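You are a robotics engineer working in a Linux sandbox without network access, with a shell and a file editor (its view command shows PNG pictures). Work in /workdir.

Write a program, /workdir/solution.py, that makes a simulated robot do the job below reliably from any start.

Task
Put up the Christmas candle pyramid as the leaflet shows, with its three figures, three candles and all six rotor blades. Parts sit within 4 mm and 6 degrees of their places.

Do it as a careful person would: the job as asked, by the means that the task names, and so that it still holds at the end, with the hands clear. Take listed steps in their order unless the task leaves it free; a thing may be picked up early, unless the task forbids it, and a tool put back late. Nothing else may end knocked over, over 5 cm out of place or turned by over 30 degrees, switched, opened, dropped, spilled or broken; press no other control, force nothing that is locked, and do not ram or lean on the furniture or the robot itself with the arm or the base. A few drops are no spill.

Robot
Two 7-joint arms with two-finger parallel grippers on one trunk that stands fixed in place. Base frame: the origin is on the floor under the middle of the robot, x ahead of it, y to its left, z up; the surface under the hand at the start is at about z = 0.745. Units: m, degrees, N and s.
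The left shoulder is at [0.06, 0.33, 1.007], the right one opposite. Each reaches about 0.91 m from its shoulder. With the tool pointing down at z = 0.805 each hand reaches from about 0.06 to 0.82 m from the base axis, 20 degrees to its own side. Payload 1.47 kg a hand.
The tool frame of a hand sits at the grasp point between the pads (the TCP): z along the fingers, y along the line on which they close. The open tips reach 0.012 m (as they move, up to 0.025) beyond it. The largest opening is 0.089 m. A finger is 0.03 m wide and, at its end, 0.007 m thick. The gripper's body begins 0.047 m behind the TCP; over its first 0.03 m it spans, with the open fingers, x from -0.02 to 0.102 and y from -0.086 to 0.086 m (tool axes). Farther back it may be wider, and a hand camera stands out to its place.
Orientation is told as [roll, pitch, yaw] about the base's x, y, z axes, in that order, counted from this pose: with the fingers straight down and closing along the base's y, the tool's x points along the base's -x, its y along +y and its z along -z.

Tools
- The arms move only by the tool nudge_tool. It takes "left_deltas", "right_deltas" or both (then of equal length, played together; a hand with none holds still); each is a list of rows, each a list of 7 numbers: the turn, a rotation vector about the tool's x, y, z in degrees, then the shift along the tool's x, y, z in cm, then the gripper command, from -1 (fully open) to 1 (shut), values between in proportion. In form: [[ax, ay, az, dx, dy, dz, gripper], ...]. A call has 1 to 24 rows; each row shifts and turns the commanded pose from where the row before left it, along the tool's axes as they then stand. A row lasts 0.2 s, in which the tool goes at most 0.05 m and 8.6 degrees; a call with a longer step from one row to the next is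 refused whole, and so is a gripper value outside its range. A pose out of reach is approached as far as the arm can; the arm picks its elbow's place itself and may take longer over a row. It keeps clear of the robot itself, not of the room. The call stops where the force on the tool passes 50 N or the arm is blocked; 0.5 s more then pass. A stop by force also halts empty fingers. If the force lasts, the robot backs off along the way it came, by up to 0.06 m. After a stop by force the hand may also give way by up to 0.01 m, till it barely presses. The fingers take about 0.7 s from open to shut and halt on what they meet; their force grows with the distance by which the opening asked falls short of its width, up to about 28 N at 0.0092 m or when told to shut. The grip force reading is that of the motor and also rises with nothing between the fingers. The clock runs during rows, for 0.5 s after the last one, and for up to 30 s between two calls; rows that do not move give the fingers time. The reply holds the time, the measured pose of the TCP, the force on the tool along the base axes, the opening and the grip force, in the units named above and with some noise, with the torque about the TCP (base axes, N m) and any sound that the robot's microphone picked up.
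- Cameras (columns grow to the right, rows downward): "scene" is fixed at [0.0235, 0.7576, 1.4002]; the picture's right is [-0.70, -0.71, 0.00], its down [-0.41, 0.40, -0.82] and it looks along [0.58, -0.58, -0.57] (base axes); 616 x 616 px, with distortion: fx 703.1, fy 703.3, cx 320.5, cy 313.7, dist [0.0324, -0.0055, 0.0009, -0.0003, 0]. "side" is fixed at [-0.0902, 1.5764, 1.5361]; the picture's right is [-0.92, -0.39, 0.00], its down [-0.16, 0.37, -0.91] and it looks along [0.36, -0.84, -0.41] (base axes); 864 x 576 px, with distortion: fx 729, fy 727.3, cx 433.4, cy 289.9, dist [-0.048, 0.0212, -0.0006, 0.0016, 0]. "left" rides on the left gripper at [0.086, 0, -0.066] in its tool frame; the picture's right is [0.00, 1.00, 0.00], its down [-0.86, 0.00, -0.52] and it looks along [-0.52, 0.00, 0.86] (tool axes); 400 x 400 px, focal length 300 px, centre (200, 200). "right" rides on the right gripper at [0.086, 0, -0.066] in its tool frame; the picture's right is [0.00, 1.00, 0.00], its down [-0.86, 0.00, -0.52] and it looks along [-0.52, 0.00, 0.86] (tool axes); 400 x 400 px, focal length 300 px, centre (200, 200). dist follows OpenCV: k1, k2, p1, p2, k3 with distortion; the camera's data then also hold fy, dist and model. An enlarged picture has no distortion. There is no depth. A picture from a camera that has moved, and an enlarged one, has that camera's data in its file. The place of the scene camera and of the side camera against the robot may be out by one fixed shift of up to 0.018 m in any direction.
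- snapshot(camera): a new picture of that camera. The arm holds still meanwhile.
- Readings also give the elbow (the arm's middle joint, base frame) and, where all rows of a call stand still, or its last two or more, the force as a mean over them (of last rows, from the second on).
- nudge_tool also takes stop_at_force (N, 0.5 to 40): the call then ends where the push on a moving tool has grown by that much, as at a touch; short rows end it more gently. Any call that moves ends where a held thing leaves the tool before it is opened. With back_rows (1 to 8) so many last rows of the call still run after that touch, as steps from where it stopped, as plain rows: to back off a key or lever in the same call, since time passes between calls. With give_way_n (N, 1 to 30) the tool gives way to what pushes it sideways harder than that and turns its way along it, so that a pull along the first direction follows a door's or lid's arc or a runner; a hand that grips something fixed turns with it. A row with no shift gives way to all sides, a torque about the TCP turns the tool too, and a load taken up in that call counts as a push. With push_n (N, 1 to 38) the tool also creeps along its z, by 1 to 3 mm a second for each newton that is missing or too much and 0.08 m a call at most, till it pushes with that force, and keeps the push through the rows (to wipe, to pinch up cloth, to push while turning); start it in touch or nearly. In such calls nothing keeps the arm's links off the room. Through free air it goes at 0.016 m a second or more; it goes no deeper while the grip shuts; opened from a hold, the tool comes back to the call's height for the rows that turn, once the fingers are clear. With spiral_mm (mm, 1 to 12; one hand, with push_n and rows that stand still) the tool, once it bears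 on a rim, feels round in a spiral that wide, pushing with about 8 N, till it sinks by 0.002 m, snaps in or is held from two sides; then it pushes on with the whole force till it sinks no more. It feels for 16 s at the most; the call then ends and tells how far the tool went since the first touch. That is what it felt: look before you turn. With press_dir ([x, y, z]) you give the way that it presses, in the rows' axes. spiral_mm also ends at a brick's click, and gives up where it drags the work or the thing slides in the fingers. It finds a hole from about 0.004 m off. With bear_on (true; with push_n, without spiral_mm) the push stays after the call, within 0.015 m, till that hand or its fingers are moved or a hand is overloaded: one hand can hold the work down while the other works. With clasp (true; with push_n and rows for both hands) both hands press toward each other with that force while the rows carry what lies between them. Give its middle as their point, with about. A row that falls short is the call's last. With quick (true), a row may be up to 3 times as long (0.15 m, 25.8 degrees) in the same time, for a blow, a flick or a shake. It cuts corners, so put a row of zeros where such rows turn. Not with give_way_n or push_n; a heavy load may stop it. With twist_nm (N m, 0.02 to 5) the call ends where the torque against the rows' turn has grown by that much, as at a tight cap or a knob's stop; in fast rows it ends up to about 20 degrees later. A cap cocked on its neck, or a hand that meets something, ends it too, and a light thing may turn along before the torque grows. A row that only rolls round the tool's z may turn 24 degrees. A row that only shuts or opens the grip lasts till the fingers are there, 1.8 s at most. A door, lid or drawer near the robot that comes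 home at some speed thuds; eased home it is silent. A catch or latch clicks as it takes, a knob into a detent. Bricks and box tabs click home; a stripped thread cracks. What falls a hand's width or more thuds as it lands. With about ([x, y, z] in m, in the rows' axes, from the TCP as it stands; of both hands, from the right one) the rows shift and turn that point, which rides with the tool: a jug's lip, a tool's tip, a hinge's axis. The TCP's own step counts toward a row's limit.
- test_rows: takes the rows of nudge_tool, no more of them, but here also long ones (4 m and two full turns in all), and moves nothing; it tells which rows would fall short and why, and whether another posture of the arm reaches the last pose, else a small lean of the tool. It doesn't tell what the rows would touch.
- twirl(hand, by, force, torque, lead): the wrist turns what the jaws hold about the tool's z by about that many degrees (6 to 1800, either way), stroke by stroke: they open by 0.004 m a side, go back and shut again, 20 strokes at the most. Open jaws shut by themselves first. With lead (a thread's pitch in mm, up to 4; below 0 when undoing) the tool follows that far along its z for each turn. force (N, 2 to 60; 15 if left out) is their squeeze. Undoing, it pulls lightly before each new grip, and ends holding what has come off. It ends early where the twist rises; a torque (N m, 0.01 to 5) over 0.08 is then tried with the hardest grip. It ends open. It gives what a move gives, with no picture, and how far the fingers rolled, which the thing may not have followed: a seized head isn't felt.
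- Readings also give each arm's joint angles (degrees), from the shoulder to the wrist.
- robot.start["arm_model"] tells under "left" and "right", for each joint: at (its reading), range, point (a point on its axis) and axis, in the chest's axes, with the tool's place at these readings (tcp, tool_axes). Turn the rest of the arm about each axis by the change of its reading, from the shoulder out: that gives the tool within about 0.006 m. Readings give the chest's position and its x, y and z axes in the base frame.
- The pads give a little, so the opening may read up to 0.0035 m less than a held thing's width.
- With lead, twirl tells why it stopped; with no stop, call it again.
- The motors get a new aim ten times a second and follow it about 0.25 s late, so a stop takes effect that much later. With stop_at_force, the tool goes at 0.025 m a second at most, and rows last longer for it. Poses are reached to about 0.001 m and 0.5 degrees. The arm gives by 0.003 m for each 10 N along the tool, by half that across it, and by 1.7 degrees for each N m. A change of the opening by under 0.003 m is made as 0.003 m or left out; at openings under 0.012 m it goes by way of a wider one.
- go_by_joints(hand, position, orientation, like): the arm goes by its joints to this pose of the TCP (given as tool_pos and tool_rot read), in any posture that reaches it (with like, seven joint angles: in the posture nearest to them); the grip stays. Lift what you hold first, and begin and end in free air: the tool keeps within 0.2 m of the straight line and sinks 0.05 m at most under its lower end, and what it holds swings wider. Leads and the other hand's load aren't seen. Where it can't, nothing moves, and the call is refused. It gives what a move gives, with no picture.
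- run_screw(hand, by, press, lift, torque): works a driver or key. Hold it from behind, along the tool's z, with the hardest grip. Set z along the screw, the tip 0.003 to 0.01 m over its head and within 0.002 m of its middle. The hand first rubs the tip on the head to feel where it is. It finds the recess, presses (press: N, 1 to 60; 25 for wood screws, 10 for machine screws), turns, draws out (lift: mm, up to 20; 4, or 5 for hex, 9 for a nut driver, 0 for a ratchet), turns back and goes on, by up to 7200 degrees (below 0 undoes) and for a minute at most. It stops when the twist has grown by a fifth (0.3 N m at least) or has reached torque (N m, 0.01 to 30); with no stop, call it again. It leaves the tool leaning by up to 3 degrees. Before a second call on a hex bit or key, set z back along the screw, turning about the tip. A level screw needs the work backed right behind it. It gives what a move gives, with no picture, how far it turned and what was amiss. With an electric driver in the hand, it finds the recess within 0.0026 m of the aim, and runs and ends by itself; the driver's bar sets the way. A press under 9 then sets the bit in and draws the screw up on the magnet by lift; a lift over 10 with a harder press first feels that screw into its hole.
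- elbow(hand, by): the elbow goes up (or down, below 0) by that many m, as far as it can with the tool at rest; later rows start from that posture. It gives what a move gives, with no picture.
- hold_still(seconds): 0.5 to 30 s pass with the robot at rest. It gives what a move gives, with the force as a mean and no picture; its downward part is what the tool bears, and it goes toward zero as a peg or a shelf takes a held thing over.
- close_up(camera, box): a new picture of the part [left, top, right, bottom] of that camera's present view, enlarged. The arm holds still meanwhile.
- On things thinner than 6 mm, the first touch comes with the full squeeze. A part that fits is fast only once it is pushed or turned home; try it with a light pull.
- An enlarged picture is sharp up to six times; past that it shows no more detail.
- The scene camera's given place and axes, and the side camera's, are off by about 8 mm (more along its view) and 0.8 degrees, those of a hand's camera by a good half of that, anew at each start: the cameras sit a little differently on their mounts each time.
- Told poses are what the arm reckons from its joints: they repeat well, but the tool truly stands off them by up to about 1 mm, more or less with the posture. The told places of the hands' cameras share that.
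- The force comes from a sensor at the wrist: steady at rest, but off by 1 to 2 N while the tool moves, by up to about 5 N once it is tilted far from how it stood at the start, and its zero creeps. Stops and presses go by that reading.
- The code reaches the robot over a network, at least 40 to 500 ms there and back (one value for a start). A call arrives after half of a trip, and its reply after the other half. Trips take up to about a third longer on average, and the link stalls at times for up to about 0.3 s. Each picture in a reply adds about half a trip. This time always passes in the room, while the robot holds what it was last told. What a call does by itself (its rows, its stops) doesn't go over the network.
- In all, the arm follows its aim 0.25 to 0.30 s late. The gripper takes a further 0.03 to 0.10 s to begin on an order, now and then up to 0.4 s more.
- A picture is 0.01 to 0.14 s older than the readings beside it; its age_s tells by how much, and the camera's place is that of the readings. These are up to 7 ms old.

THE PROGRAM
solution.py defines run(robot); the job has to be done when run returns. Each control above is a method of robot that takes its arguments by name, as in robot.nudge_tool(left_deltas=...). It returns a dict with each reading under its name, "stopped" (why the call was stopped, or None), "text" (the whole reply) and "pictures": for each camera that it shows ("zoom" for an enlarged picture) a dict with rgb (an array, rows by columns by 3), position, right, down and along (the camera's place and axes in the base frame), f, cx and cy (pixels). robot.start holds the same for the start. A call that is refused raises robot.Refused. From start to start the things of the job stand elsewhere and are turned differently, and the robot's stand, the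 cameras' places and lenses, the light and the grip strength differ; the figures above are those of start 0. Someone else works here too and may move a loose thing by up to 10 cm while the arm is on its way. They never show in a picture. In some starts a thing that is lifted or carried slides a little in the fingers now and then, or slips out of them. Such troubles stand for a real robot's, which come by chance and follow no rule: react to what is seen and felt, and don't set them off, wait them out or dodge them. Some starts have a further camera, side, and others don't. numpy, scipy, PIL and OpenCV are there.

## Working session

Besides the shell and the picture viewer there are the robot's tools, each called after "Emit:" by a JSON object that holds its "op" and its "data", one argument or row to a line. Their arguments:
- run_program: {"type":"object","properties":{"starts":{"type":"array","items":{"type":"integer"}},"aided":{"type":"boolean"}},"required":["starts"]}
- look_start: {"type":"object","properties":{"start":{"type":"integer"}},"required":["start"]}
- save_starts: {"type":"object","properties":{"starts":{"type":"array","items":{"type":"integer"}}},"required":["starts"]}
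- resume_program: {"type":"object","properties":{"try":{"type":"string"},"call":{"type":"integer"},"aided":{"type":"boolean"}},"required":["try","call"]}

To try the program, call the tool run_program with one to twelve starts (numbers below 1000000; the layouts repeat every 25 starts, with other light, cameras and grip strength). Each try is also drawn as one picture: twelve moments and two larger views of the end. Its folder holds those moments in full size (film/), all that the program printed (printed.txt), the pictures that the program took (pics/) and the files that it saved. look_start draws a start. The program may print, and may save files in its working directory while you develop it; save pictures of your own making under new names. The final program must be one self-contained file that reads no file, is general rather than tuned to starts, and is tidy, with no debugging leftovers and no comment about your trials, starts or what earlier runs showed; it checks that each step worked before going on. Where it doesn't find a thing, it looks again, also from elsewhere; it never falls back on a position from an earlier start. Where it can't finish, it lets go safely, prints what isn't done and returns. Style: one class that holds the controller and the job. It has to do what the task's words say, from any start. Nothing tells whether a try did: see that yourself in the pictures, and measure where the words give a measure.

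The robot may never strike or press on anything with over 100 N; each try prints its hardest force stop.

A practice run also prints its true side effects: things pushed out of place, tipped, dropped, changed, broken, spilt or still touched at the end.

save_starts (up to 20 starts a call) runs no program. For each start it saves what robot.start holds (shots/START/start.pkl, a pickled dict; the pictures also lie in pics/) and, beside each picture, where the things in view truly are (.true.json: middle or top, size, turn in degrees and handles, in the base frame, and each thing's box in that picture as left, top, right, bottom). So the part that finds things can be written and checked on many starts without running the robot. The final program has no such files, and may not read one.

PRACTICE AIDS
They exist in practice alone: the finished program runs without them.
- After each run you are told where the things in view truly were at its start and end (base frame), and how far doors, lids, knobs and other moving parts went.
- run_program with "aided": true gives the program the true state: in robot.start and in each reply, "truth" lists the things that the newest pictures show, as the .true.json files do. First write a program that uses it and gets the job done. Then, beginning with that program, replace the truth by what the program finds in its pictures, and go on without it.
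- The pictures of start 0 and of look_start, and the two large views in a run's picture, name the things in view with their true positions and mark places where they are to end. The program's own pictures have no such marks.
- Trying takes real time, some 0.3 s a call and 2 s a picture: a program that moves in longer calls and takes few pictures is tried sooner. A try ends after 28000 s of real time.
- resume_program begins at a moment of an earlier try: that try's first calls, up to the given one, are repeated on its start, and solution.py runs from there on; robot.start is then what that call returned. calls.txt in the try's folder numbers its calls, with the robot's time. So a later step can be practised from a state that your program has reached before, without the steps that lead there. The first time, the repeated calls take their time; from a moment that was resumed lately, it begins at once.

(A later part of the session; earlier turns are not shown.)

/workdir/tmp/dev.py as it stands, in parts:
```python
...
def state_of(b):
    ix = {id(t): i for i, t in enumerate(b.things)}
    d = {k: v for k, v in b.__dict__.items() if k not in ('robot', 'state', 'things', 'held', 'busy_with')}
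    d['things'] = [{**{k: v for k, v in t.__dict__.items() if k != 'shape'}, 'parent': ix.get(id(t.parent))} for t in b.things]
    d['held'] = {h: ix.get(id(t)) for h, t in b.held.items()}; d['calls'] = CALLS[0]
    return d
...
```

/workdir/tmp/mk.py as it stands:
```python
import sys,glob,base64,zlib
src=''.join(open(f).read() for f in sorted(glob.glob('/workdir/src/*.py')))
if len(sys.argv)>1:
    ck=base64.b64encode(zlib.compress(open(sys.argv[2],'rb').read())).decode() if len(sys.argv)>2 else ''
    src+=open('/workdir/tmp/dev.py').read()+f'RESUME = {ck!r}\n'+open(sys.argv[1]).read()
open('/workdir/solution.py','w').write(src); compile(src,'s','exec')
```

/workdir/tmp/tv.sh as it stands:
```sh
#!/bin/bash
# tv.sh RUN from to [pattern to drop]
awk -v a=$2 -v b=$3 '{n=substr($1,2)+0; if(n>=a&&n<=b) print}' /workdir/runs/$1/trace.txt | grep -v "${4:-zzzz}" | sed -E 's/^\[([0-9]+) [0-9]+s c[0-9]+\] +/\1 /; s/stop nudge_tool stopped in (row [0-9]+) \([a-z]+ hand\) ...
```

```bash
cd /workdir && sed -E 's/^\[([0-9]+) [0-9]+s c[0-9]+\] +/\1 /; s/\. +/ /g; s/ +/ /g' runs/020_start25/trace.txt | cut -c1-200 | head -60
```

```text
192 Traceback (most recent call last):
 File "solution.py", line 1825, in run
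 try: main(b)
 ~~~~^^^
 File "solution.py", line 1845, in main
 try: b.advance()
 ~~~~~~~~~^^
 File "solution.py", line 1773, in new
 if before: before(s, *a, **k)
 ~~~~~~^^^^^^^^^^^^
 File "solution.py", line 1816, in before_step
 checkpoint(s); STEPS[0] += 1
 ~~~~~~~~~~^^^
 File "solution.py", line 1803, in checkpoint
 pickle.dump(state_of(b), open(f'ck{CALLS[0]}.pkl', 'wb')); dump(b) if len(PICS) > getattr(dump, 'n', 0) + 25 else None
 ~~~~~~~~~~~^^^^^^^^^^^^^^^^^^^^^^^^^^^^^^^^^^^^^^^^^^^^^^
AttributeError: Can't get local object 'run.<locals>.<lambda>'
```

```bash
cd /workdir && sed -i "s/if k not in ('robot', 'state', 'things', 'held', 'busy_with')}/if k not in ('robot', 'state', 'things', 'held', 'busy_with') and not callable(v)}/" tmp/dev.py && python3 tmp/mk.py tmp/m3.py runs/017_start25/ck192.pkl
```

```text
(no output)
```

Emit:
{"op": "resume_program", "data": {
  "try": "017_start25",
  "call": 191
}}

```text
start 25: the program ran to its end; ended at 426 s after 42 calls; force stops 0; side effects: py figure0 is still touched; picture: runs/021_start25/film.png
truly, at the start (base frame, m): pyramid plinth middle [0.703, 0.133, 0.76], turned 0.0 degrees; turntable middle [0.616, 0.346, 0.768], turned -89.0 degrees; wooden snowman middle [0.438, -0.006, 0.756], turned 93.0 degrees; wooden fir middle [0.408, -0.131, 0.756], turned 89.0 degrees; wooden fir middle [0.444, -0.197, 0.757], turned 88.0 degrees; slim red candle middle [0.624, 0.014, 0.772], turned -27.0 degrees; turned pillar middle [0.707, 0.509, 0.815], turned -89.0 degrees; slim red candle middle [0.528, -0.03, 0.778], turned 7.0 degrees; turned pillar middle [0.708, 0.449, 0.815], turned -89.0 degrees; slim red candle middle [0.682, -0.113, 0.778], turned -160.0 degrees; turned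 pillar middle [0.708, 0.389, 0.815], turned -89.0 degrees; pyramid shaft middle [0.709, 0.329, 0.812], turned -89.0 degrees; three-armed yoke middle [0.562, 0.465, 0.755], turned -89.0 degrees; rotor hub middle [0.521, 0.337, 0.774], turned -89.0 degrees; rotor blade middle [0.734, -0.044, 0.755], turned 36.0 degrees; rotor blade middle [0.755, -0.207, 0.755], turned -9.0 degrees
truly, at the end (base frame, m): pyramid plinth middle [0.703, 0.133, 0.76], turned 0.0 degrees; turntable middle [0.703, 0.133, 0.78], turned -71.0 degrees; wooden snowman middle [0.626, 0.093, 0.837], turned -123.0 degrees; wooden fir middle [0.804, 0.069, 0.756], turned -67.0 degrees; wooden fir middle [0.709, 0.164, 0.796], turned -171.0 degrees; slim red candle middle [0.624, 0.014, 0.772], turned -27.0 degrees; turned pillar middle [0.707, 0.509, 0.815], turned -89.0 degrees; slim red candle middle [0.528, -0.03, 0.778], turned 7.0 degrees; turned pillar middle [0.708, 0.449, 0.815], turned -89.0 degrees; slim red candle middle [0.682, -0.113, 0.778], turned -160.0 degrees; turned pillar middle [0.708, 0.389, 0.815], turned -89.0 degrees; pyramid shaft middle [0.709, 0.329, 0.812], turned -89.0 degrees; three-armed yoke middle [0.562, 0.465, 0.755], turned -89.0 degrees; rotor hub middle [0.521, 0.337, 0.774], turned -89.0 degrees; rotor blade middle [0.734, -0.044, 0.755], turned 36.0 degrees; rotor blade middle [0.755, -0.207, 0.755], turned -9.0 degrees
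```

```bash
cd /workdir && sed -E 's/^\[([0-9]+) [0-9]+s c[0-9]+\] +//; s/\. +/ /g; s/ +/ /g' runs/021_start25/trace.txt | cut -c1-170 | head -60
```

```text
[array([ 37., 7., -1., 138., -26., -1., -45.]), array([ 21., 18., 1., 141., -3., -39., 0.]), array([ 21., 30., 1., 139., -2., -48., -0.])] [-25 -31 -0 127 0 69 0.]
[ 54 -4 -2 135 -50 38 -90.] -> [ 37 7 -1 138 -26 -1 -45.] [478 -25 895.] NO it found no way there; nothing moved [ 54 -4 -2 135 -50 38 -90.]
[ 54 -4 -2 135 -50 38 -90.] -> [ 41 4 -1 137 -32 9 -56.] [453 -30 896.] ok [ 49 4 -9 137 -31 9 -56.]
[ 49 4 -9 137 -31 9 -56.] -> [ 54 -4 -2 135 -50 38 -90.] [416 -8 937.] ok [ 52 -4 -1 135 -50 38 -90.]
[ 52 -4 -1 135 -50 38 -90.] -> [ 46 1 -2 136 -38 19 -67.] [434 -27 903.] ok [ 48 1 -4 136 -38 18 -67.]
[ 48 1 -4 136 -38 18 -67.] -> [ 54 -4 -2 135 -50 38 -90.] [416 -8 937.] ok [ 51 -4 0 135 -50 37 -89.]
[ 51 -4 0 135 -50 37 -89.] -> [ 50 -2 -2 136 -44 28 -78.] [422 -19 916.] ok [ 49 -2 -1 136 -45 28 -78.]
[ 49 -2 -1 136 -45 28 -78.] -> [ 54 -4 -2 135 -50 38 -90.] [416 -8 937.] ok [ 51 -4 1 135 -50 38 -89.]
[ 51 -4 1 135 -50 38 -89.] -> [ 53 -4 -2 135 -49 36 -87.] [417 -10 932.] ok [ 50 -4 1 135 -49 36 -87.]
[ 50 -4 1 135 -49 36 -87.] -> [ 54 -4 -2 135 -50 38 -90.] [416 -8 937.] ok [ 50 -4 1 135 -50 37 -90.]
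[ 50 -4 1 135 -50 37 -90.] -> [ 21 18 1 141 -3 -39 0.] [602 103 918.] NO it found no way there; nothing moved [ 50 -4 1 135 -50 37 -90.]
[ 50 -4 1 135 -50 37 -90.] -> [ 21 30 1 139 -2 -48 -0.] [602 103 858.] NO it found no way there; nothing moved [ 50 -4 1 135 -50 37 -90.]
[ 50 -4 1 135 -50 37 -90.] -> [ 39 -4 -2 135 -50 38 -90.] [491 96 937.] ok [ 42 -4 -6 135 -50 38 -89.]
[ 42 -4 -6 135 -50 38 -89.] -> [ 54 -4 -2 135 -50 38 -90.] [416 -8 937.] ok [ 49 -4 2 135 -50 37 -90.]
[ 49 -4 2 135 -50 37 -90.] -> [ 69 -4 -2 135 -50 38 -90.] [317 -88 937.] ok [ 67 -4 -0 135 -50 38 -90.]
[ 67 -4 -0 135 -50 38 -90.] -> [ 54 -4 -2 135 -50 38 -90.] [416 -8 937.] ok [ 58 -4 -7 135 -50 38 -89.]
[ 58 -4 -7 135 -50 38 -89.] -> [ 54 -19 -2 135 -50 38 -90.] [ 417 -9 1064.] ok [ 52 -19 -1 135 -50 37 -90.]
[ 52 -19 -1 135 -50 37 -90.] -> [ 54 -4 -2 135 -50 38 -90.] [416 -8 937.] ok [ 51 -4 0 135 -50 37 -89.]
[ 51 -4 0 135 -50 37 -89.] -> [ 54 11 -2 135 -50 38 -90.] [396 20 814.] ok [ 50 11 1 135 -51 38 -89.]
[ 50 11 1 135 -51 38 -89.] -> [ 54 -4 -2 135 -50 38 -90.] [416 -8 937.] ok [ 49 -4 2 135 -50 37 -90.]
[ 49 -4 2 135 -50 37 -90.] -> [ 54 -4 -17 135 -50 38 -90.] [490 95 934.] ok [ 41 -4 -5 135 -49 37 -90.]
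[ 41 -4 -5 135 -49 37 -90.] -> [ 54 -4 -2 135 -50 38 -90.] [416 -8 937.] ok [ 48 -4 4 135 -50 37 -90.]
[ 48 -4 4 135 -50 37 -90.] -> [ 54 -4 13 135 -50 38 -90.] [318 -88 937.] ok [ 55 -4 12 135 -50 38 -90.]
[ 55 -4 12 135 -50 38 -90.] -> [ 54 -4 -2 135 -50 38 -90.] [416 -8 937.] ok [ 47 -4 5 135 -49 37 -90.]
[ 47 -4 5 135 -49 37 -90.] -> [ 54 -4 -2 120 -50 38 -90.] [ 466 -70 1067.] ok [ 46 -4 6 120 -49 37 -90.]
[ 46 -4 6 120 -49 37 -90.] -> [ 54 -4 -2 135 -50 38 -90.] [416 -8 937.] ok [ 45 -4 6 135 -49 37 -90.]
[ 45 -4 6 135 -49 37 -90.] -> [ 54 -4 -2 150 -50 38 -90.] [347 78 831.] ok [ 45 -5 7 150 -49 37 -90.]
[ 45 -5 7 150 -49 37 -90.] -> [ 54 -4 -2 135 -50 38 -90.] [416 -8 937.] ok [ 44 -4 7 135 -50 37 -90.]
[ 44 -4 7 135 -50 37 -90.] -> [ 54 -4 -2 135 -65 38 -90.] [434 -10 952.] ok [ 43 -4 8 135 -64 37 -90.]
[ 43 -4 8 135 -64 37 -90.] -> [ 54 -4 -2 135 -50 38 -90.] [416 -8 937.] ok [ 44 -4 8 135 -49 37 -91.]
[ 44 -4 8 135 -49 37 -91.] -> [ 54 -4 -2 135 -35 38 -90.] [396 -11 925.] ok [ 44 -4 7 135 -34 37 -90.]
[ 44 -4 7 135 -34 37 -90.] -> [ 54 -4 -2 135 -50 38 -90.] [416 -8 937.] ok [ 43 -4 8 135 -49 37 -90.]
[ 43 -4 8 135 -49 37 -90.] -> [ 54 -4 -2 135 -50 23 -90.] [401 -70 959.] ok [ 44 -4 8 135 -49 22 -90.]
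[ 44 -4 8 135 -49 22 -90.] -> [ 54 -4 -2 135 -50 38 -90.] [416 -8 937.] ok [ 43 -4 9 135 -49 37 -90.]
[ 43 -4 9 135 -49 37 -90.] -> [ 54 -4 -2 135 -50 53 -90.] [421 59 928.] ok [ 42 -5 9 135 -49 52 -90.]
[ 42 -5 9 135 -49 52 -90.] -> [ 54 -4 -2 135 -50 38 -90.] [416 -8 937.] ok [ 42 -4 9 135 -49 37 -90.]
[ 42 -4 9 135 -49 37 -90.] -> [ 54 -4 -2 135 -50 38 -104.] [416 -8 937.] ok [ 42 -4 9 135 -49 37 -105.]
[ 42 -4 9 135 -49 37 -105.] -> [ 54 -4 -2 135 -50 38 -90.] [416 -8 937.] ok [ 52 -4 0 135 -50 38 -90.]
[ 52 -4 0 135 -50 38 -90.] -> [ 54 -4 -2 135 -50 38 -75.] [416 -8 937.] ok [ 51 -4 1 135 -50 37 -75.]
[ 51 -4 1 135 -50 37 -75.] -> [ 54 -4 -2 135 -50 38 -90.] [416 -8 937.] ok [ 51 -4 0 135 -50 38 -90.]
True [ 42 7 -5 138 -22 -2 -49.]
[ 42 7 -5 138 -22 -2 -49.] -> [ 21 18 1 141 -3 -39 0.] [602 103 918.] ok [ 20 18 2 141 -3 -39 -0.]
[ 20 18 2 141 -3 -39 -0.] -> [ 21 30 1 139 -2 -48 -0.] [602 103 858.] ok [ 20 30 2 139 -2 -48 -1.]
end
```

```bash
cd /workdir && head -2 runs/017_start46/trace.txt; tmp/tv.sh 017_start46 115 141 "sup 0.[0-5]. .*turnt\|turntable p.*sup 0.[0-5]" | cut -c1-130; tmp/tv.sh 017_start46 347 397 "touch" | cut -c1-130; python3 tmp/show.py 017_start46 4 0.82 10 11 22 24 $(tmp/tv.sh 017_start46 350 371 | grep -o "fit#[0-9]* candle" | tr -dc '0-9\n' | sed -n '1p;2p;5p') $(tmp/tv.sh 017_start46 370 371 | grep -o "fit#[0-9]* plinth" | tr -dc '0-9\n' | tail -1)
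```

```text
[17 28s c6] calibrate right 0.86 -2.2 3.8 -2.5 -0.4 0.6 -0.2
[29 49s c9] calibrate left 0.78 -1.6 -1.1 3.3 0.4 -0.0 0.4
115 touch row 17 [[-0.4, -0.1, 1.2]]
115 inserted True 0.4 0.4 0.2 0.1 0.1 -0.2 F [-0.4 -0.1 1.2]
118 fit#9 turntable p [28] sup 0.85 by [-0.3 -0.1 0.3] [-0.1 -0.2 -6.5] -> 655.2 168.5 763.6 -0.2 0.1 164.1
118 VERIFIED turntable True
118 TAKE fir 496.0 -145.8 751.4 0.0 0.6 -0.1 left cost 1.2 w23 az-62 lean15 
124 fit#10 fir p [29] sup 0.62 by [2. 0.2 0.5] [ 2.4 0.3 -0. ] -> 497.8 -144.4 751.9 2.4 0.9 -0.1
126 fit#11 fir p [29, 30] sup 0.60 by [ 0.3 -0.5 2.3] [-2.6 -0.8 -0. ] -> 498.6 -146.3 754.2 -0.3 0.1 -0.1
131 lifted gap 0.0232 F [-0.2 -0.3 0.1]
136 fit#12 fir p [31] sup 0.73 by [-0.1 -0.5 0.1] [-2.3 -0.3 0.9] -> 689.4 199.0 806.7 22.2 14.4 107.2
136 fit#13 fir p [31] sup 0.77 by [-0.9 -1.3 -0.8] [-2.4 -0.8 1.1] -> 688.9 198.2 805.8 21.8 14.5 107.3
136 fit#14 turntable p [31] sup 0.65 by [ 1.2 0.8 -0. ] [-0.1 -0. -0.2] -> 656.6 169.4 763.2 0.0 -0.2 103.9
136 fit#15 turntable p [31] sup 0.67 by [1.2 0.8 0. ] [-0.1 -0. 0.2] -> 656.7 169.4 763.3 -0.0 -0.2 124.3
136 fit#16 turntable p [31] sup 0.71 by [1.3 0.7 0. ] [-0.1 -0. -0.2] -> 656.7 169.3 763.3 -0.1 -0.2 143.9
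136 fit#17 turntable p [31] sup 0.87 by [1.2 0.7 0. ] [-0.1 -0. -0.8] -> 656.6 169.3 763.3 -0.1 -0.1 163.3
136 fit#18 turntable p [31] sup 0.70 by [ 1.2 0.7 -0.1] [-0.1 -0. -1.1] -> 656.6 169.3 763.2 -0.2 -0.1 -177.0
136 fit#19 turntable p [31] sup 0.65 by [ 1.2 0.7 -0. ] [-0.1 -0. -1.5] -> 656.7 169.3 763.2 -0.2 0.0 -157.4
136 fit#20 turntable p [31] sup 0.64 by [ 1.2 0.7 -0. ] [-0.1 -0. -0.3] -> 656.7 169.4 763.3 -0.2 0.1 -136.2
138 fit#21 turntable p [31, 32] sup 0.84 by [-0.9 -0.8 -0.7] [-0. -0.1 0.7] -> 655.7 168.5 762.6 -0.1 -0.1 164.0
140 fit#22 fir p [33] sup 0.79 by [-0.3 -0.9 0.2] [-2.6 -1.2 -0. ] -> 679.1 189.8 781.1 -0.7 0.4 103.6
140 fit#23 fir p [33] sup 0.80 by [-0.4 -0.9 0.1] [-2.7 -1.3 0. ] -> 679.1 189.7 781.0 -0.7 0.5 103.7
140 fit#24 turntable p [31, 32, 33] sup 0.79 by [0. 0.1 0.6] [-0.1 -0. -0.1] -> 655.8 168.6 763.1 -0.1 0.0 163.9
141 insert az54 lean16 seat 678.8 190.8 766.2 -0.1 -0.1 103.9 from 0.0 -0.3 11.8 0.1 -0.1 -0.0 F [-0.5 -0.4 0.9]
347 fit#83 candle p [66] sup 0.89 by [ 0.3 -0. 1. ] [ 0.3 -0.1 0.1] -> 579.6 160.6 763.3 0.4 0.2 -53.7
347 VERIFIED candle True
347 TAKE candle 511.3 11.9 745.7 1.2 -0.6 -124.0 left cost 0.8 w14 az-134 lean15 
355 fit#84 candle p [67] sup 0.89 by [ 0.5 0.2 -0.3] [ 0.1 1.7 -0. ] -> 510.9 12.2 745.4 -0.4 -1.5 -124.0
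357 fit#85 candle p [67, 68] sup 0.86 by [ 0.2 0.1 -0.8] [ 0.8 -0.8 -0.1] -> 511.5 12.7 744.6 -0.2 -0.4 -124.1
362 lifted gap 0.014 F [ 0.1 -0.3 0.2]
366 fit#86 candle p [69] sup 0.45 by [ 0.5 -0.5 -0.4] [-0.1 -0.2 -0.2] -> 661.5 235.0 807.3 7.2 24.3 -97.4
366 fit#87 candle p [69] sup 0.55 by [ 1. 0.4 -1.3] [-0.4 0.3 -0.1] -> 661.8 235.7 806.4 6.8 23.9 -97.5
366 fit#88 plinth p [69] sup 0.81 by [ 0.1 -1.6 0.4] [-0. 0.1 -0.5] -> 655.9 167.2 745.0 -0.0 -0.1 65.7
368 fit#89 plinth p [69, 70] sup 0.78 by [ 0.3 0.7 -0.1] [-0.2 0.1 0.1] -> 656.2 167.8 744.8 0.0 0.1 65.8
370 fit#90 candle p [71] sup 0.64 by [0.5 0.2 0.7] [ 0.2 0.2 -0.1] -> 688.2 237.9 784.4 -0.1 0.4 -84.4
370 fit#91 candle p [71] sup 0.75 by [-0.4 -3. 3.1] [-3.1 1.4 0.1] -> 686.8 232.9 786.9 -1.6 -2.7 -84.2
370 fit#92 plinth p [69, 70, 71] sup 0.77 by [0. 0.1 0.1] [-0.1 0. -0. ] -> 656.2 167.9 744.9 0.0 0.1 65.8
371 insert az-94 lean12 seat 687.8 238.2 762.7 -0.1 -0.1 -84.2 from 0.2 -0.1 16.8 -0.1 -0.2 0.1 F [ 0.2 -0.6 0.6]
373 touch row 5 [[0.1, -0.6, 1.0]]
376 touch row 5 [[0.3, -0.6, 1.1]]
379 touch row 5 [[0.3, -0.8, 0.9]]
382 touch row 5 [[0.3, -0.9, 0.9]]
385 touch row 5 [[0.2, -0.9, 1.1]]
388 touch row 5 [[0.2, -0.8, 1.2]]
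390 inserted False 1.1 -0.2 28.5 -0.1 -0.2 0.1 F [ 0.3 -0.6 0.4]
390 SETBACK in place : the candle did not go in
392 fit#93 candle p [72] sup 0.50 by [0.2 0.3 0. ] [0.1 0.1 0.1] -> 690.9 253.1 807.3 -6.8 -24.2 -82.7
392 fit#94 candle p [72] sup 0.70 by [ 0.7 2.3 -2.4] [ 4. -1. 0.1] -> 692.0 257.1 804.1 -5.1 -20.4 -83.3
392 fit#95 plinth p [72] sup 0.82 by [0. 0.4 0.2] [-0. 0. 0.] -> 656.2 168.3 745.1 0.1 0.2 65.8
394 fit#96 plinth p [72, 73] sup 0.84 by [ 0. -0. -0.] [-0. 0. -0.] -> 656.2 168.2 745.1 0.1 0.2 65.7
396 fit#97 candle p [74] sup 0.70 by [-0.2 -0.6 -0.1] [-0.3 -0.4 -0. ] -> 688.5 237.5 783.2 0.2 -0.4 -69.3
396 fit#98 candle p [74] sup 0.73 by [-0.2 -0.9 0.5] [-0.2 -0.4 0.1] -> 688.5 237.2 783.7 0.3 -0.2 -69.2
396 fit#99 plinth p [72, 73, 74] sup 0.83 by [ 0. -0. 0.] [-0. 0. -0.] -> 656.2 168.2 745.1 0.1 0.2 65.7
397 insert az-84 lean15 seat 687.9 238.5 762.8 -0.2 -0.1 -69.3 from 0.3 -0.5 16.8 -0.2 0.2 -0.0 F [ 0.2 -0.6 0.3]
```

View /workdir/tmp/a.png

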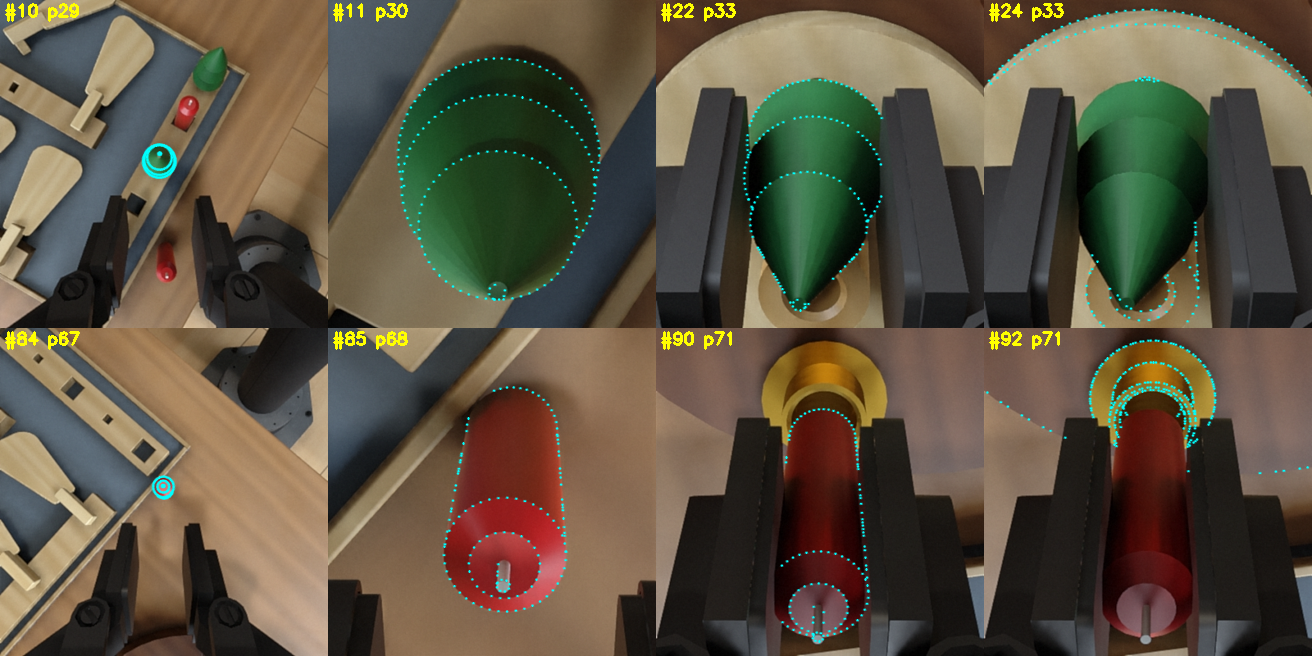

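```bash
cd /workdir; wc -l src/*.py tmp/*.py | tail -60; cat src/a_geo.py
```

```text
   316 src/a_geo.py
    58 src/b_parts.py
   159 src/c_arm.py
   289 src/d_find.py
    97 src/d_grip.py
   808 src/e_job.py
   308 tmp/a_geo_old.py
    43 tmp/base.py
    14 tmp/c5.py
    25 tmp/c6.py
    22 tmp/cal1.py
    68 tmp/cal2.py
    10 tmp/cal3.py
    12 tmp/cal4.py
    18 tmp/cal5.py
    14 tmp/cal6.py
    13 tmp/cal7.py
    28 tmp/col.py
    21 tmp/d1.py
    30 tmp/d2.py
     8 tmp/d3.py
    32 tmp/d4.py
     8 tmp/d5.py
    19 tmp/d6.py
    19 tmp/d7.py
   101 tmp/dev.py
    44 tmp/dims.py
    29 tmp/e1.py
    17 tmp/e2.py
    46 tmp/e3.py
    55 tmp/e4.py
    27 tmp/e5.py
    21 tmp/e6.py
    10 tmp/f1.py
    34 tmp/fake.py
    16 tmp/h1.py
    14 tmp/ih.py
    44 tmp/kin.py
     2 tmp/m1.py
    33 tmp/m2.py
    29 tmp/m3.py
     6 tmp/mk.py
    13 tmp/mont.py
    18 tmp/o.py
    77 tmp/off.py
     5 tmp/q1.py
    18 tmp/show.py
    24 tmp/sw.py
     2 tmp/t1.py
    28 tmp/t2.py
    29 tmp/t3.py
     6 tmp/tr.py
     9 tmp/v1.py
     6 tmp/v2.py
  3202 total
"""Puts up the candle pyramid in the leaflet's order, guided by the two hand cameras."""
from contextlib import suppress
from itertools import product
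from types import SimpleNamespace as Record

import cv2
import numpy as np
from scipy.spatial.transform import Rotation

MM = 1e-3
UP = np.array([0.0, 0.0, 1.0])
TABLE = 0.745
HANDS = ("left", "right")


# ---------------------------------------------------------------- poses (4 x 4 matrices)

def shift(x=0.0, y=0.0, z=0.0):
    pose = np.eye(4)
    pose[:3, 3] = x, y, z
    return pose


def turn(axis, degrees):
    pose = np.eye(4)
    pose[:3, :3] = Rotation.from_rotvec(np.radians(degrees) * np.eye(3)["xyz".index(axis)]).as_matrix()
    return pose


def screw(step):
    """The pose made of a shift (first three numbers) and a rotation vector (last three)."""
    pose = shift(*step[:3])
    pose[:3, :3] = Rotation.from_rotvec(step[3:]).as_matrix()
    return pose


def inverse(pose):
    return np.linalg.inv(pose)


def apply(pose, points):
    return points @ np.swapaxes(pose[..., :3, :3], -1, -2) + (
        pose[:3, 3] if pose.ndim == 2 else pose[..., None, :3, 3])


def norm(vectors):
    return np.linalg.norm(vectors, axis=-1)


def unit(vectors):
    return vectors / np.maximum(norm(vectors), 1e-12)[..., None]


def angle_between(a, b):
    return np.degrees(np.arccos(np.clip(np.sum(unit(a) * unit(b), -1), -1, 1)))


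def heading(vector):
    return np.degrees(np.arctan2(vector[..., 1], vector[..., 0]))


def polar(radius, degrees):
    return radius * np.array([np.cos(np.radians(degrees)), np.sin(np.radians(degrees)), 0.0])


# ---------------------------------------------------------------- solids (given in mm)

def distance_field(outline):
    """Signed distance to a plane polygon, as a function of two coordinate arrays."""
    cell = max(0.06 * MM, np.ptp(outline, axis=0).max() / 700)
    low = outline.min(0) - 12 * MM
    size = np.ceil((outline.max(0) + 12 * MM - low) / cell).astype(int)
    inside = np.zeros(size[::-1], np.uint8)
    cv2.fillPoly(inside, [np.round((outline - low) / cell * 16).astype(np.int32)], 1, shift=4)
    field = cell * (cv2.distanceTransform(1 - inside, cv2.DIST_L2, 5)
                    - np.maximum(cv2.distanceTransform(inside, cv2.DIST_L2, 5) - 1, 0))

    def distance(a, b):
        i, j = (a - low[0]) / cell, (b - low[1]) / cell
        near_i, near_j = np.clip(i, 0, size[0] - 1), np.clip(j, 0, size[1] - 1)
        return (field[(near_j + 0.5).astype(int), (near_i + 0.5).astype(int)]
                + cell * np.maximum(np.abs(i - near_i), np.abs(j - near_j)))
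    return distance


def along(a, b, spacing):
    count = max(1, int(round(norm(b - a) / spacing)))
    return a + (b - a) * ((np.arange(count) + 0.5) / count)[:, None]


def edge_rows(points, tangent, face_a, face_b):
    """Edge samples: place, direction and the two faces' normals (zero for a sharp edge)."""
    rows = np.stack(np.broadcast_arrays(points, tangent, face_a, face_b), -2).reshape(-1, 4, 3).copy()
    rows[angle_between(rows[:, 2], rows[:, 3]) > 32, 2:] = 0
    return rows


def lathe(profile, colour, pose=np.eye(4), spacing=MM):
    """A turned solid; its profile of (radius, height) runs from the axis round the outside back to it."""
    profile = np.array(profile, float) * MM
    field = distance_field(np.vstack([profile, profile[::-1] * [-1, 1]]))
    ways = unit(np.diff(profile, axis=0))
    normals = ways[:, ::-1] * [1, -1]

    def sweep(flat, angles):
        flat = np.reshape(flat, (-1, 1, 2))
        return np.stack(np.broadcast_arrays(flat[..., 0] * np.cos(angles), flat[..., 0] * np.sin(angles),
                                            flat[..., 1]), -1)

    def ring(radius, gap):
        return np.linspace(0, 2 * np.pi, max(8, int(2 * np.pi * radius / gap)), endpoint=False)

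    edges, skin, meridians = [], [], np.radians(np.arange(0, 360, 6.0))
    for i, (a, b) in enumerate(zip(profile, profile[1:])):
        if i:
            angles = ring(a[0], spacing)
            edges.append(edge_rows(sweep(a, angles), sweep([1, 0], angles + np.pi / 2),
                                   sweep(normals[i - 1], angles), sweep(normals[i], angles)))
        if abs(normals[i, 0]) > 0.1:
            edges.append(edge_rows(sweep(along(a, b, spacing), meridians), sweep(ways[i], meridians),
                                   sweep(normals[i], meridians - np.radians(3)),
                                   sweep(normals[i], meridians + np.radians(3))))
        skin += [sweep(p, ring(p[0], 2 * spacing))[0] for p in np.vstack([a, along(a, b, 2 * spacing)])]
    return solid(edges, skin, lambda p: field(np.hypot(p[..., 0], p[..., 1]), p[..., 2]), colour, pose)


def prism(outline, low, high, colour, pose=np.eye(4), spacing=MM):
    """A counter-clockwise outline, drawn out along z."""
    field = distance_field(np.array(outline, float) * MM)
    corners = np.pad(np.array(outline, float) * MM, ((0, 0), (0, 1)))
    low, high = low * MM, high * MM
    ways = unit(np.roll(corners, -1, 0) - corners)
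    normals = np.cross(ways, UP)
    edges, skin = [], []
    for i, (a, b) in enumerate(zip(corners, np.roll(corners, -1, 0))):
        for z, face in ((low, -UP), (high, UP)):
            edges.append(edge_rows(along(a, b, spacing) + z * UP, ways[i], normals[i], face))
        edges.append(edge_rows(along(a + low * UP, a + high * UP, spacing), UP, normals[i - 1], normals[i]))
        skin += [np.vstack([a, along(a, b, 2 * spacing)]) + z * UP
                 for z in np.linspace(low, high, 2 + int((high - low) / (2.5 * spacing)))]
    x, y = np.meshgrid(*[np.arange(a, b, 2 * spacing) for a, b in zip(corners.min(0)[:2], corners.max(0))])
    x, y = x[field(x, y) < 0], y[field(x, y) < 0]
    skin += [np.stack([x, y, np.full_like(x, z)], -1) for z in (low, high)]

    def distance(p):
        flat, tall = field(p[..., 0], p[..., 1]), np.maximum(low - p[..., 2], p[..., 2] - high)
        return np.hypot(np.maximum(flat, 0), np.maximum(tall, 0)) + np.minimum(np.maximum(flat, tall), 0)
    return solid(edges, skin, distance, colour, pose)


def solid(edges, skin, distance, colour, pose):
    edges, back = np.vstack(edges) @ pose[:3, :3].T, inverse(pose)
    edges[:, 0] += pose[:3, 3]
    return Record(edges=edges, skin=apply(pose, np.vstack(skin)), colour=colour,
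                  distance=lambda p: distance(apply(back, p)))


def rounded(corners, radii):
    """An outline with its corners rounded off."""
    corners, outline = np.array(corners, float), []
    for a, b, c, radius in zip(np.roll(corners, 1, 0), corners, np.roll(corners, -1, 0), radii):
        back, on = unit(a - b), unit(c - b)
        half = np.radians(angle_between(back, on)) / 2
        middle = b + unit(back + on) * radius / np.sin(half)
        first = heading(b + back * radius / np.tan(half) - middle)
        outline += [middle + polar(radius, first + step)[:2]
                    for step in np.linspace(0, 180 - 2 * np.degrees(half), 6)] if radius else [b]
    return outline


def box(x0, x1, y0, y1):
    return [(x0, y0), (x1, y0), (x1, y1), (x0, y1)]


def body(solids, holes=()):
    """Solids joined into one rigid body, less its holes."""
    def distance(p):
        depth = np.min([s.distance(p) for s in solids], 0)
        return np.max([depth] + [-h.distance(p) for h in holes], 0)

    edges = np.vstack([s.edges for s in (*solids, *holes)])
    skin = np.vstack([s.skin for s in solids])
    colours = np.concatenate([[s.colour] * len(s.skin) for s in solids])
    bare = np.abs(distance(skin)) < 0.3 * MM
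    middle = (skin.min(0) + skin.max(0)) / 2
    return Record(edges=edges[np.abs(distance(edges[:, 0])) < 0.3 * MM], skin=skin[bare], colours=colours[bare],
                  distance=distance, middle=middle, half=skin.max(0) - middle, radius=norm(skin - middle).max())


def thinned(points, cell):
    return points[np.unique(np.round(points / cell), axis=0, return_index=True)[1]]


# ---------------------------------------------------------------- pictures

def project(view, points):
    local = apply(inverse(view.pose), points)
    return view.f * local[..., :2] / np.maximum(local[..., 2:], 1e-3) + view.centre


def sample(image, pixels):
    """Interpolated image values at an array of (column, row)."""
    flat = pixels.reshape(-1, 2).astype(np.float32)
    grid = np.resize(flat, (-(-len(flat) // 1024), 1024, 2))
    values = cv2.remap(image, grid, None, cv2.INTER_LINEAR, borderMode=cv2.BORDER_REPLICATE)
    return values.reshape(-1, *image.shape[2:])[:len(flat)].reshape(pixels.shape[:-1] + image.shape[2:])


def framed(view, pixels, margin=2):
    return np.all((pixels > margin) & (pixels < np.array(view.rgb.shape[1::-1]) - 1 - margin), -1)


def hidden(points, eye, bodies):
    """Which points the (shape, pose) bodies hide from the eye."""
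    covered = np.zeros(len(points), bool)
    for shape, pose in bodies:
        start, end = apply(inverse(pose), points), apply(inverse(pose), eye)
        way = unit(end - start)
        nearest = np.sum((shape.middle - start) * way, 1)
        chord = np.sqrt(np.maximum(shape.radius ** 2 - norm(start + nearest[:, None] * way - shape.middle) ** 2, 0))
        gone, last = np.maximum(nearest - chord, 0.8 * MM), np.minimum(nearest + chord, norm(end - start))
        live = np.flatnonzero(~covered & (gone < last))
        while len(live):
            depth = shape.distance(start[live] + gone[live, None] * way[live])
            covered[live] = depth < -0.1 * MM
            gone[live] += np.maximum(depth, 0.8 * MM)
            live = live[~covered[live] & (gone[live] < last[live])]
    return covered


def visible_edges(view, shape, pose, others, most):
    """Points and directions of the edges of a body that the view should show."""
    eye = view.pose[:3, 3]
    sight = apply(inverse(pose), eye) - shape.edges[:, 0]
    edges = shape.edges[np.sum(shape.edges[:, 2] * sight, 1) * np.sum(shape.edges[:, 3] * sight, 1) <= 0]
    points, ways = apply(pose, edges[:, 0]), edges[:, 1] @ pose[:3, :3].T
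    # Edges that run away from the camera are foreshortened, and thinned out to match.
    luck = np.random.default_rng(0).random(len(points))
    keep = np.flatnonzero(framed(view, project(view, points))
                          & (luck < 1.2 * norm(np.cross(ways, unit(eye - points)))))
    keep = keep[np.linspace(0, len(keep) - 1, min(len(keep), most)).astype(int)]
    keep = keep[~hidden(points[keep], eye, [(shape, pose), *view.hand, *view.load, *others])]
    return points[keep], ways[keep]


def edge_strength(view, pixels, normals, reach):
    """How clearly an edge runs through each pixel offset along each normal (0 to 1)."""
    offsets = np.arange(-reach - 1, reach + 1.01, 0.5)
    lines = pixels[:, None] + offsets[:, None] * normals[:, None]
    aside = (normals[:, ::-1] * [1.5, -1.5])[:, None]
    left, middle, right = (sample(view.tone, lines + k * aside) for k in (-1, 0, 1))
    across = norm((left + middle + right)[:, 4:] - (left + middle + right)[:, :-4]) / 3
    strength = np.maximum(across - norm(left - right)[:, 2:-2], 0)
    around = cv2.dilate(across, np.ones((1, 5), np.uint8))
    clear = strength ** 2 / (strength ** 2 + 0.05 ** 2)
    return clear * (across / np.maximum(around, 1e-6)) ** 12 * framed(view, lines[:, 2:-2], 0)


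def fit(sights, pose, spread, frame=None, others=(), search=True):
    """Moves a rigid group until its edges lie on those in the pictures.

    sights lists (view, shape, the shape's pose in the group). spread tells how far the group may be
    off, along and about the axes of frame (mm, degrees). Returns the pose and the share of its edges
    that the pictures confirm.
    """
    if frame is None and sights:
        frame = shift(*apply(pose @ sights[0][2], sights[0][1].middle))
    scale = np.r_[np.multiply(spread[:3], MM), np.radians(spread[3:])]
    start, total, support, count = pose, np.zeros(6), 0.0, 0
    for stage, widths in enumerate(((2.5, 1.8, 1.3), (1.8, 1.3, 1.0, 0.8), (1.0, 0.8, 0.8))):
        slopes, tables = [], []
        for view, shape, offset in sights:
            points, ways = visible_edges(view, shape, pose @ offset, others, 500)
            if len(points):
                pixels = project(view, points)
                normals = unit(project(view, points + 1e-4 * ways) - pixels)[:, ::-1] * [1, -1]
                moved = [apply(frame @ screw(step) @ inverse(frame), points) for step in np.diag(scale) / 100]
                slopes.append(np.stack([np.sum((project(view, p) - pixels) * normals, 1) for p in moved], 1) * 100)
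                tables.append((view, pixels, normals))
        count = sum(map(len, slopes))
        if count < 25:
            return start, 0.0
        slope = np.vstack(slopes)
        reach = int(np.clip(2 * np.percentile(norm(slope), 80), 6, 90)) if search and not stage else 6
        table = np.vstack([edge_strength(*entry, reach) for entry in tables])
        offsets = np.arange(-reach, reach + 0.01, 0.5)
        step = best_guess(table, slope, reach) if search and not stage else np.zeros(6)
        for width in np.repeat(widths, 2):
            pull = table * np.exp(-0.5 * ((offsets - (slope @ step)[:, None]) / width) ** 2)
            mass = pull.sum(1)
            weighted = slope.T * (mass / (mass + 0.5) / (12 * width ** 2))
            step = np.linalg.solve(weighted @ slope + np.eye(6),
                                   weighted @ (pull @ offsets / np.maximum(mass, 1e-9)) - total)
        total += step
        pose = frame @ screw(step * scale) @ inverse(frame) @ pose
        support = (table * (np.abs(offsets - (slope @ step)[:, None]) < 1.1)).max(1).mean()
    return pose, support * min(1.0, count / 80)


def best_guess(table, slope, reach):
    """A random search, coarse to fine, for the step that puts most edges on strong ones."""
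    luck = np.random.default_rng(0)
    some = np.linspace(0, len(table) - 1, min(len(table), 220)).astype(int)
    table, slope = table[some], slope[some]
    best, scatter = np.zeros((1, 6)), 1.0
    axes, gains = np.linalg.svd(slope / np.sqrt(len(slope)), full_matrices=False)[:0:-1]
    for width in np.geomspace(max(reach / 9, 1.5), 1.2, 5):
        size = 2 * int(width * 1.5) + 1
        smooth = cv2.GaussianBlur(cv2.dilate(table, np.ones((1, size), np.uint8)), (0, 0), width * 1.4, sigmaY=0.01)
        smooth = np.pad(smooth, ((0, 0), (1, 1)))
        noise = luck.normal(size=(4000, 6)) * (scatter if len(best) == 1 else np.minimum(0.6, 1.2 * width / (gains + 1e-9)))
        steps = np.vstack([best, best[luck.integers(len(best), size=len(noise))] + noise @ axes])
        columns = np.clip(2 * (steps @ slope.T + reach) + 1.5, 0, smooth.shape[1] - 1).astype(int)
        score = smooth[np.arange(len(smooth)), columns].mean(1) - 0.006 * np.sum(steps ** 2, 1)
        best = steps[np.argsort(-score)[:25]]
    return best[0]
```

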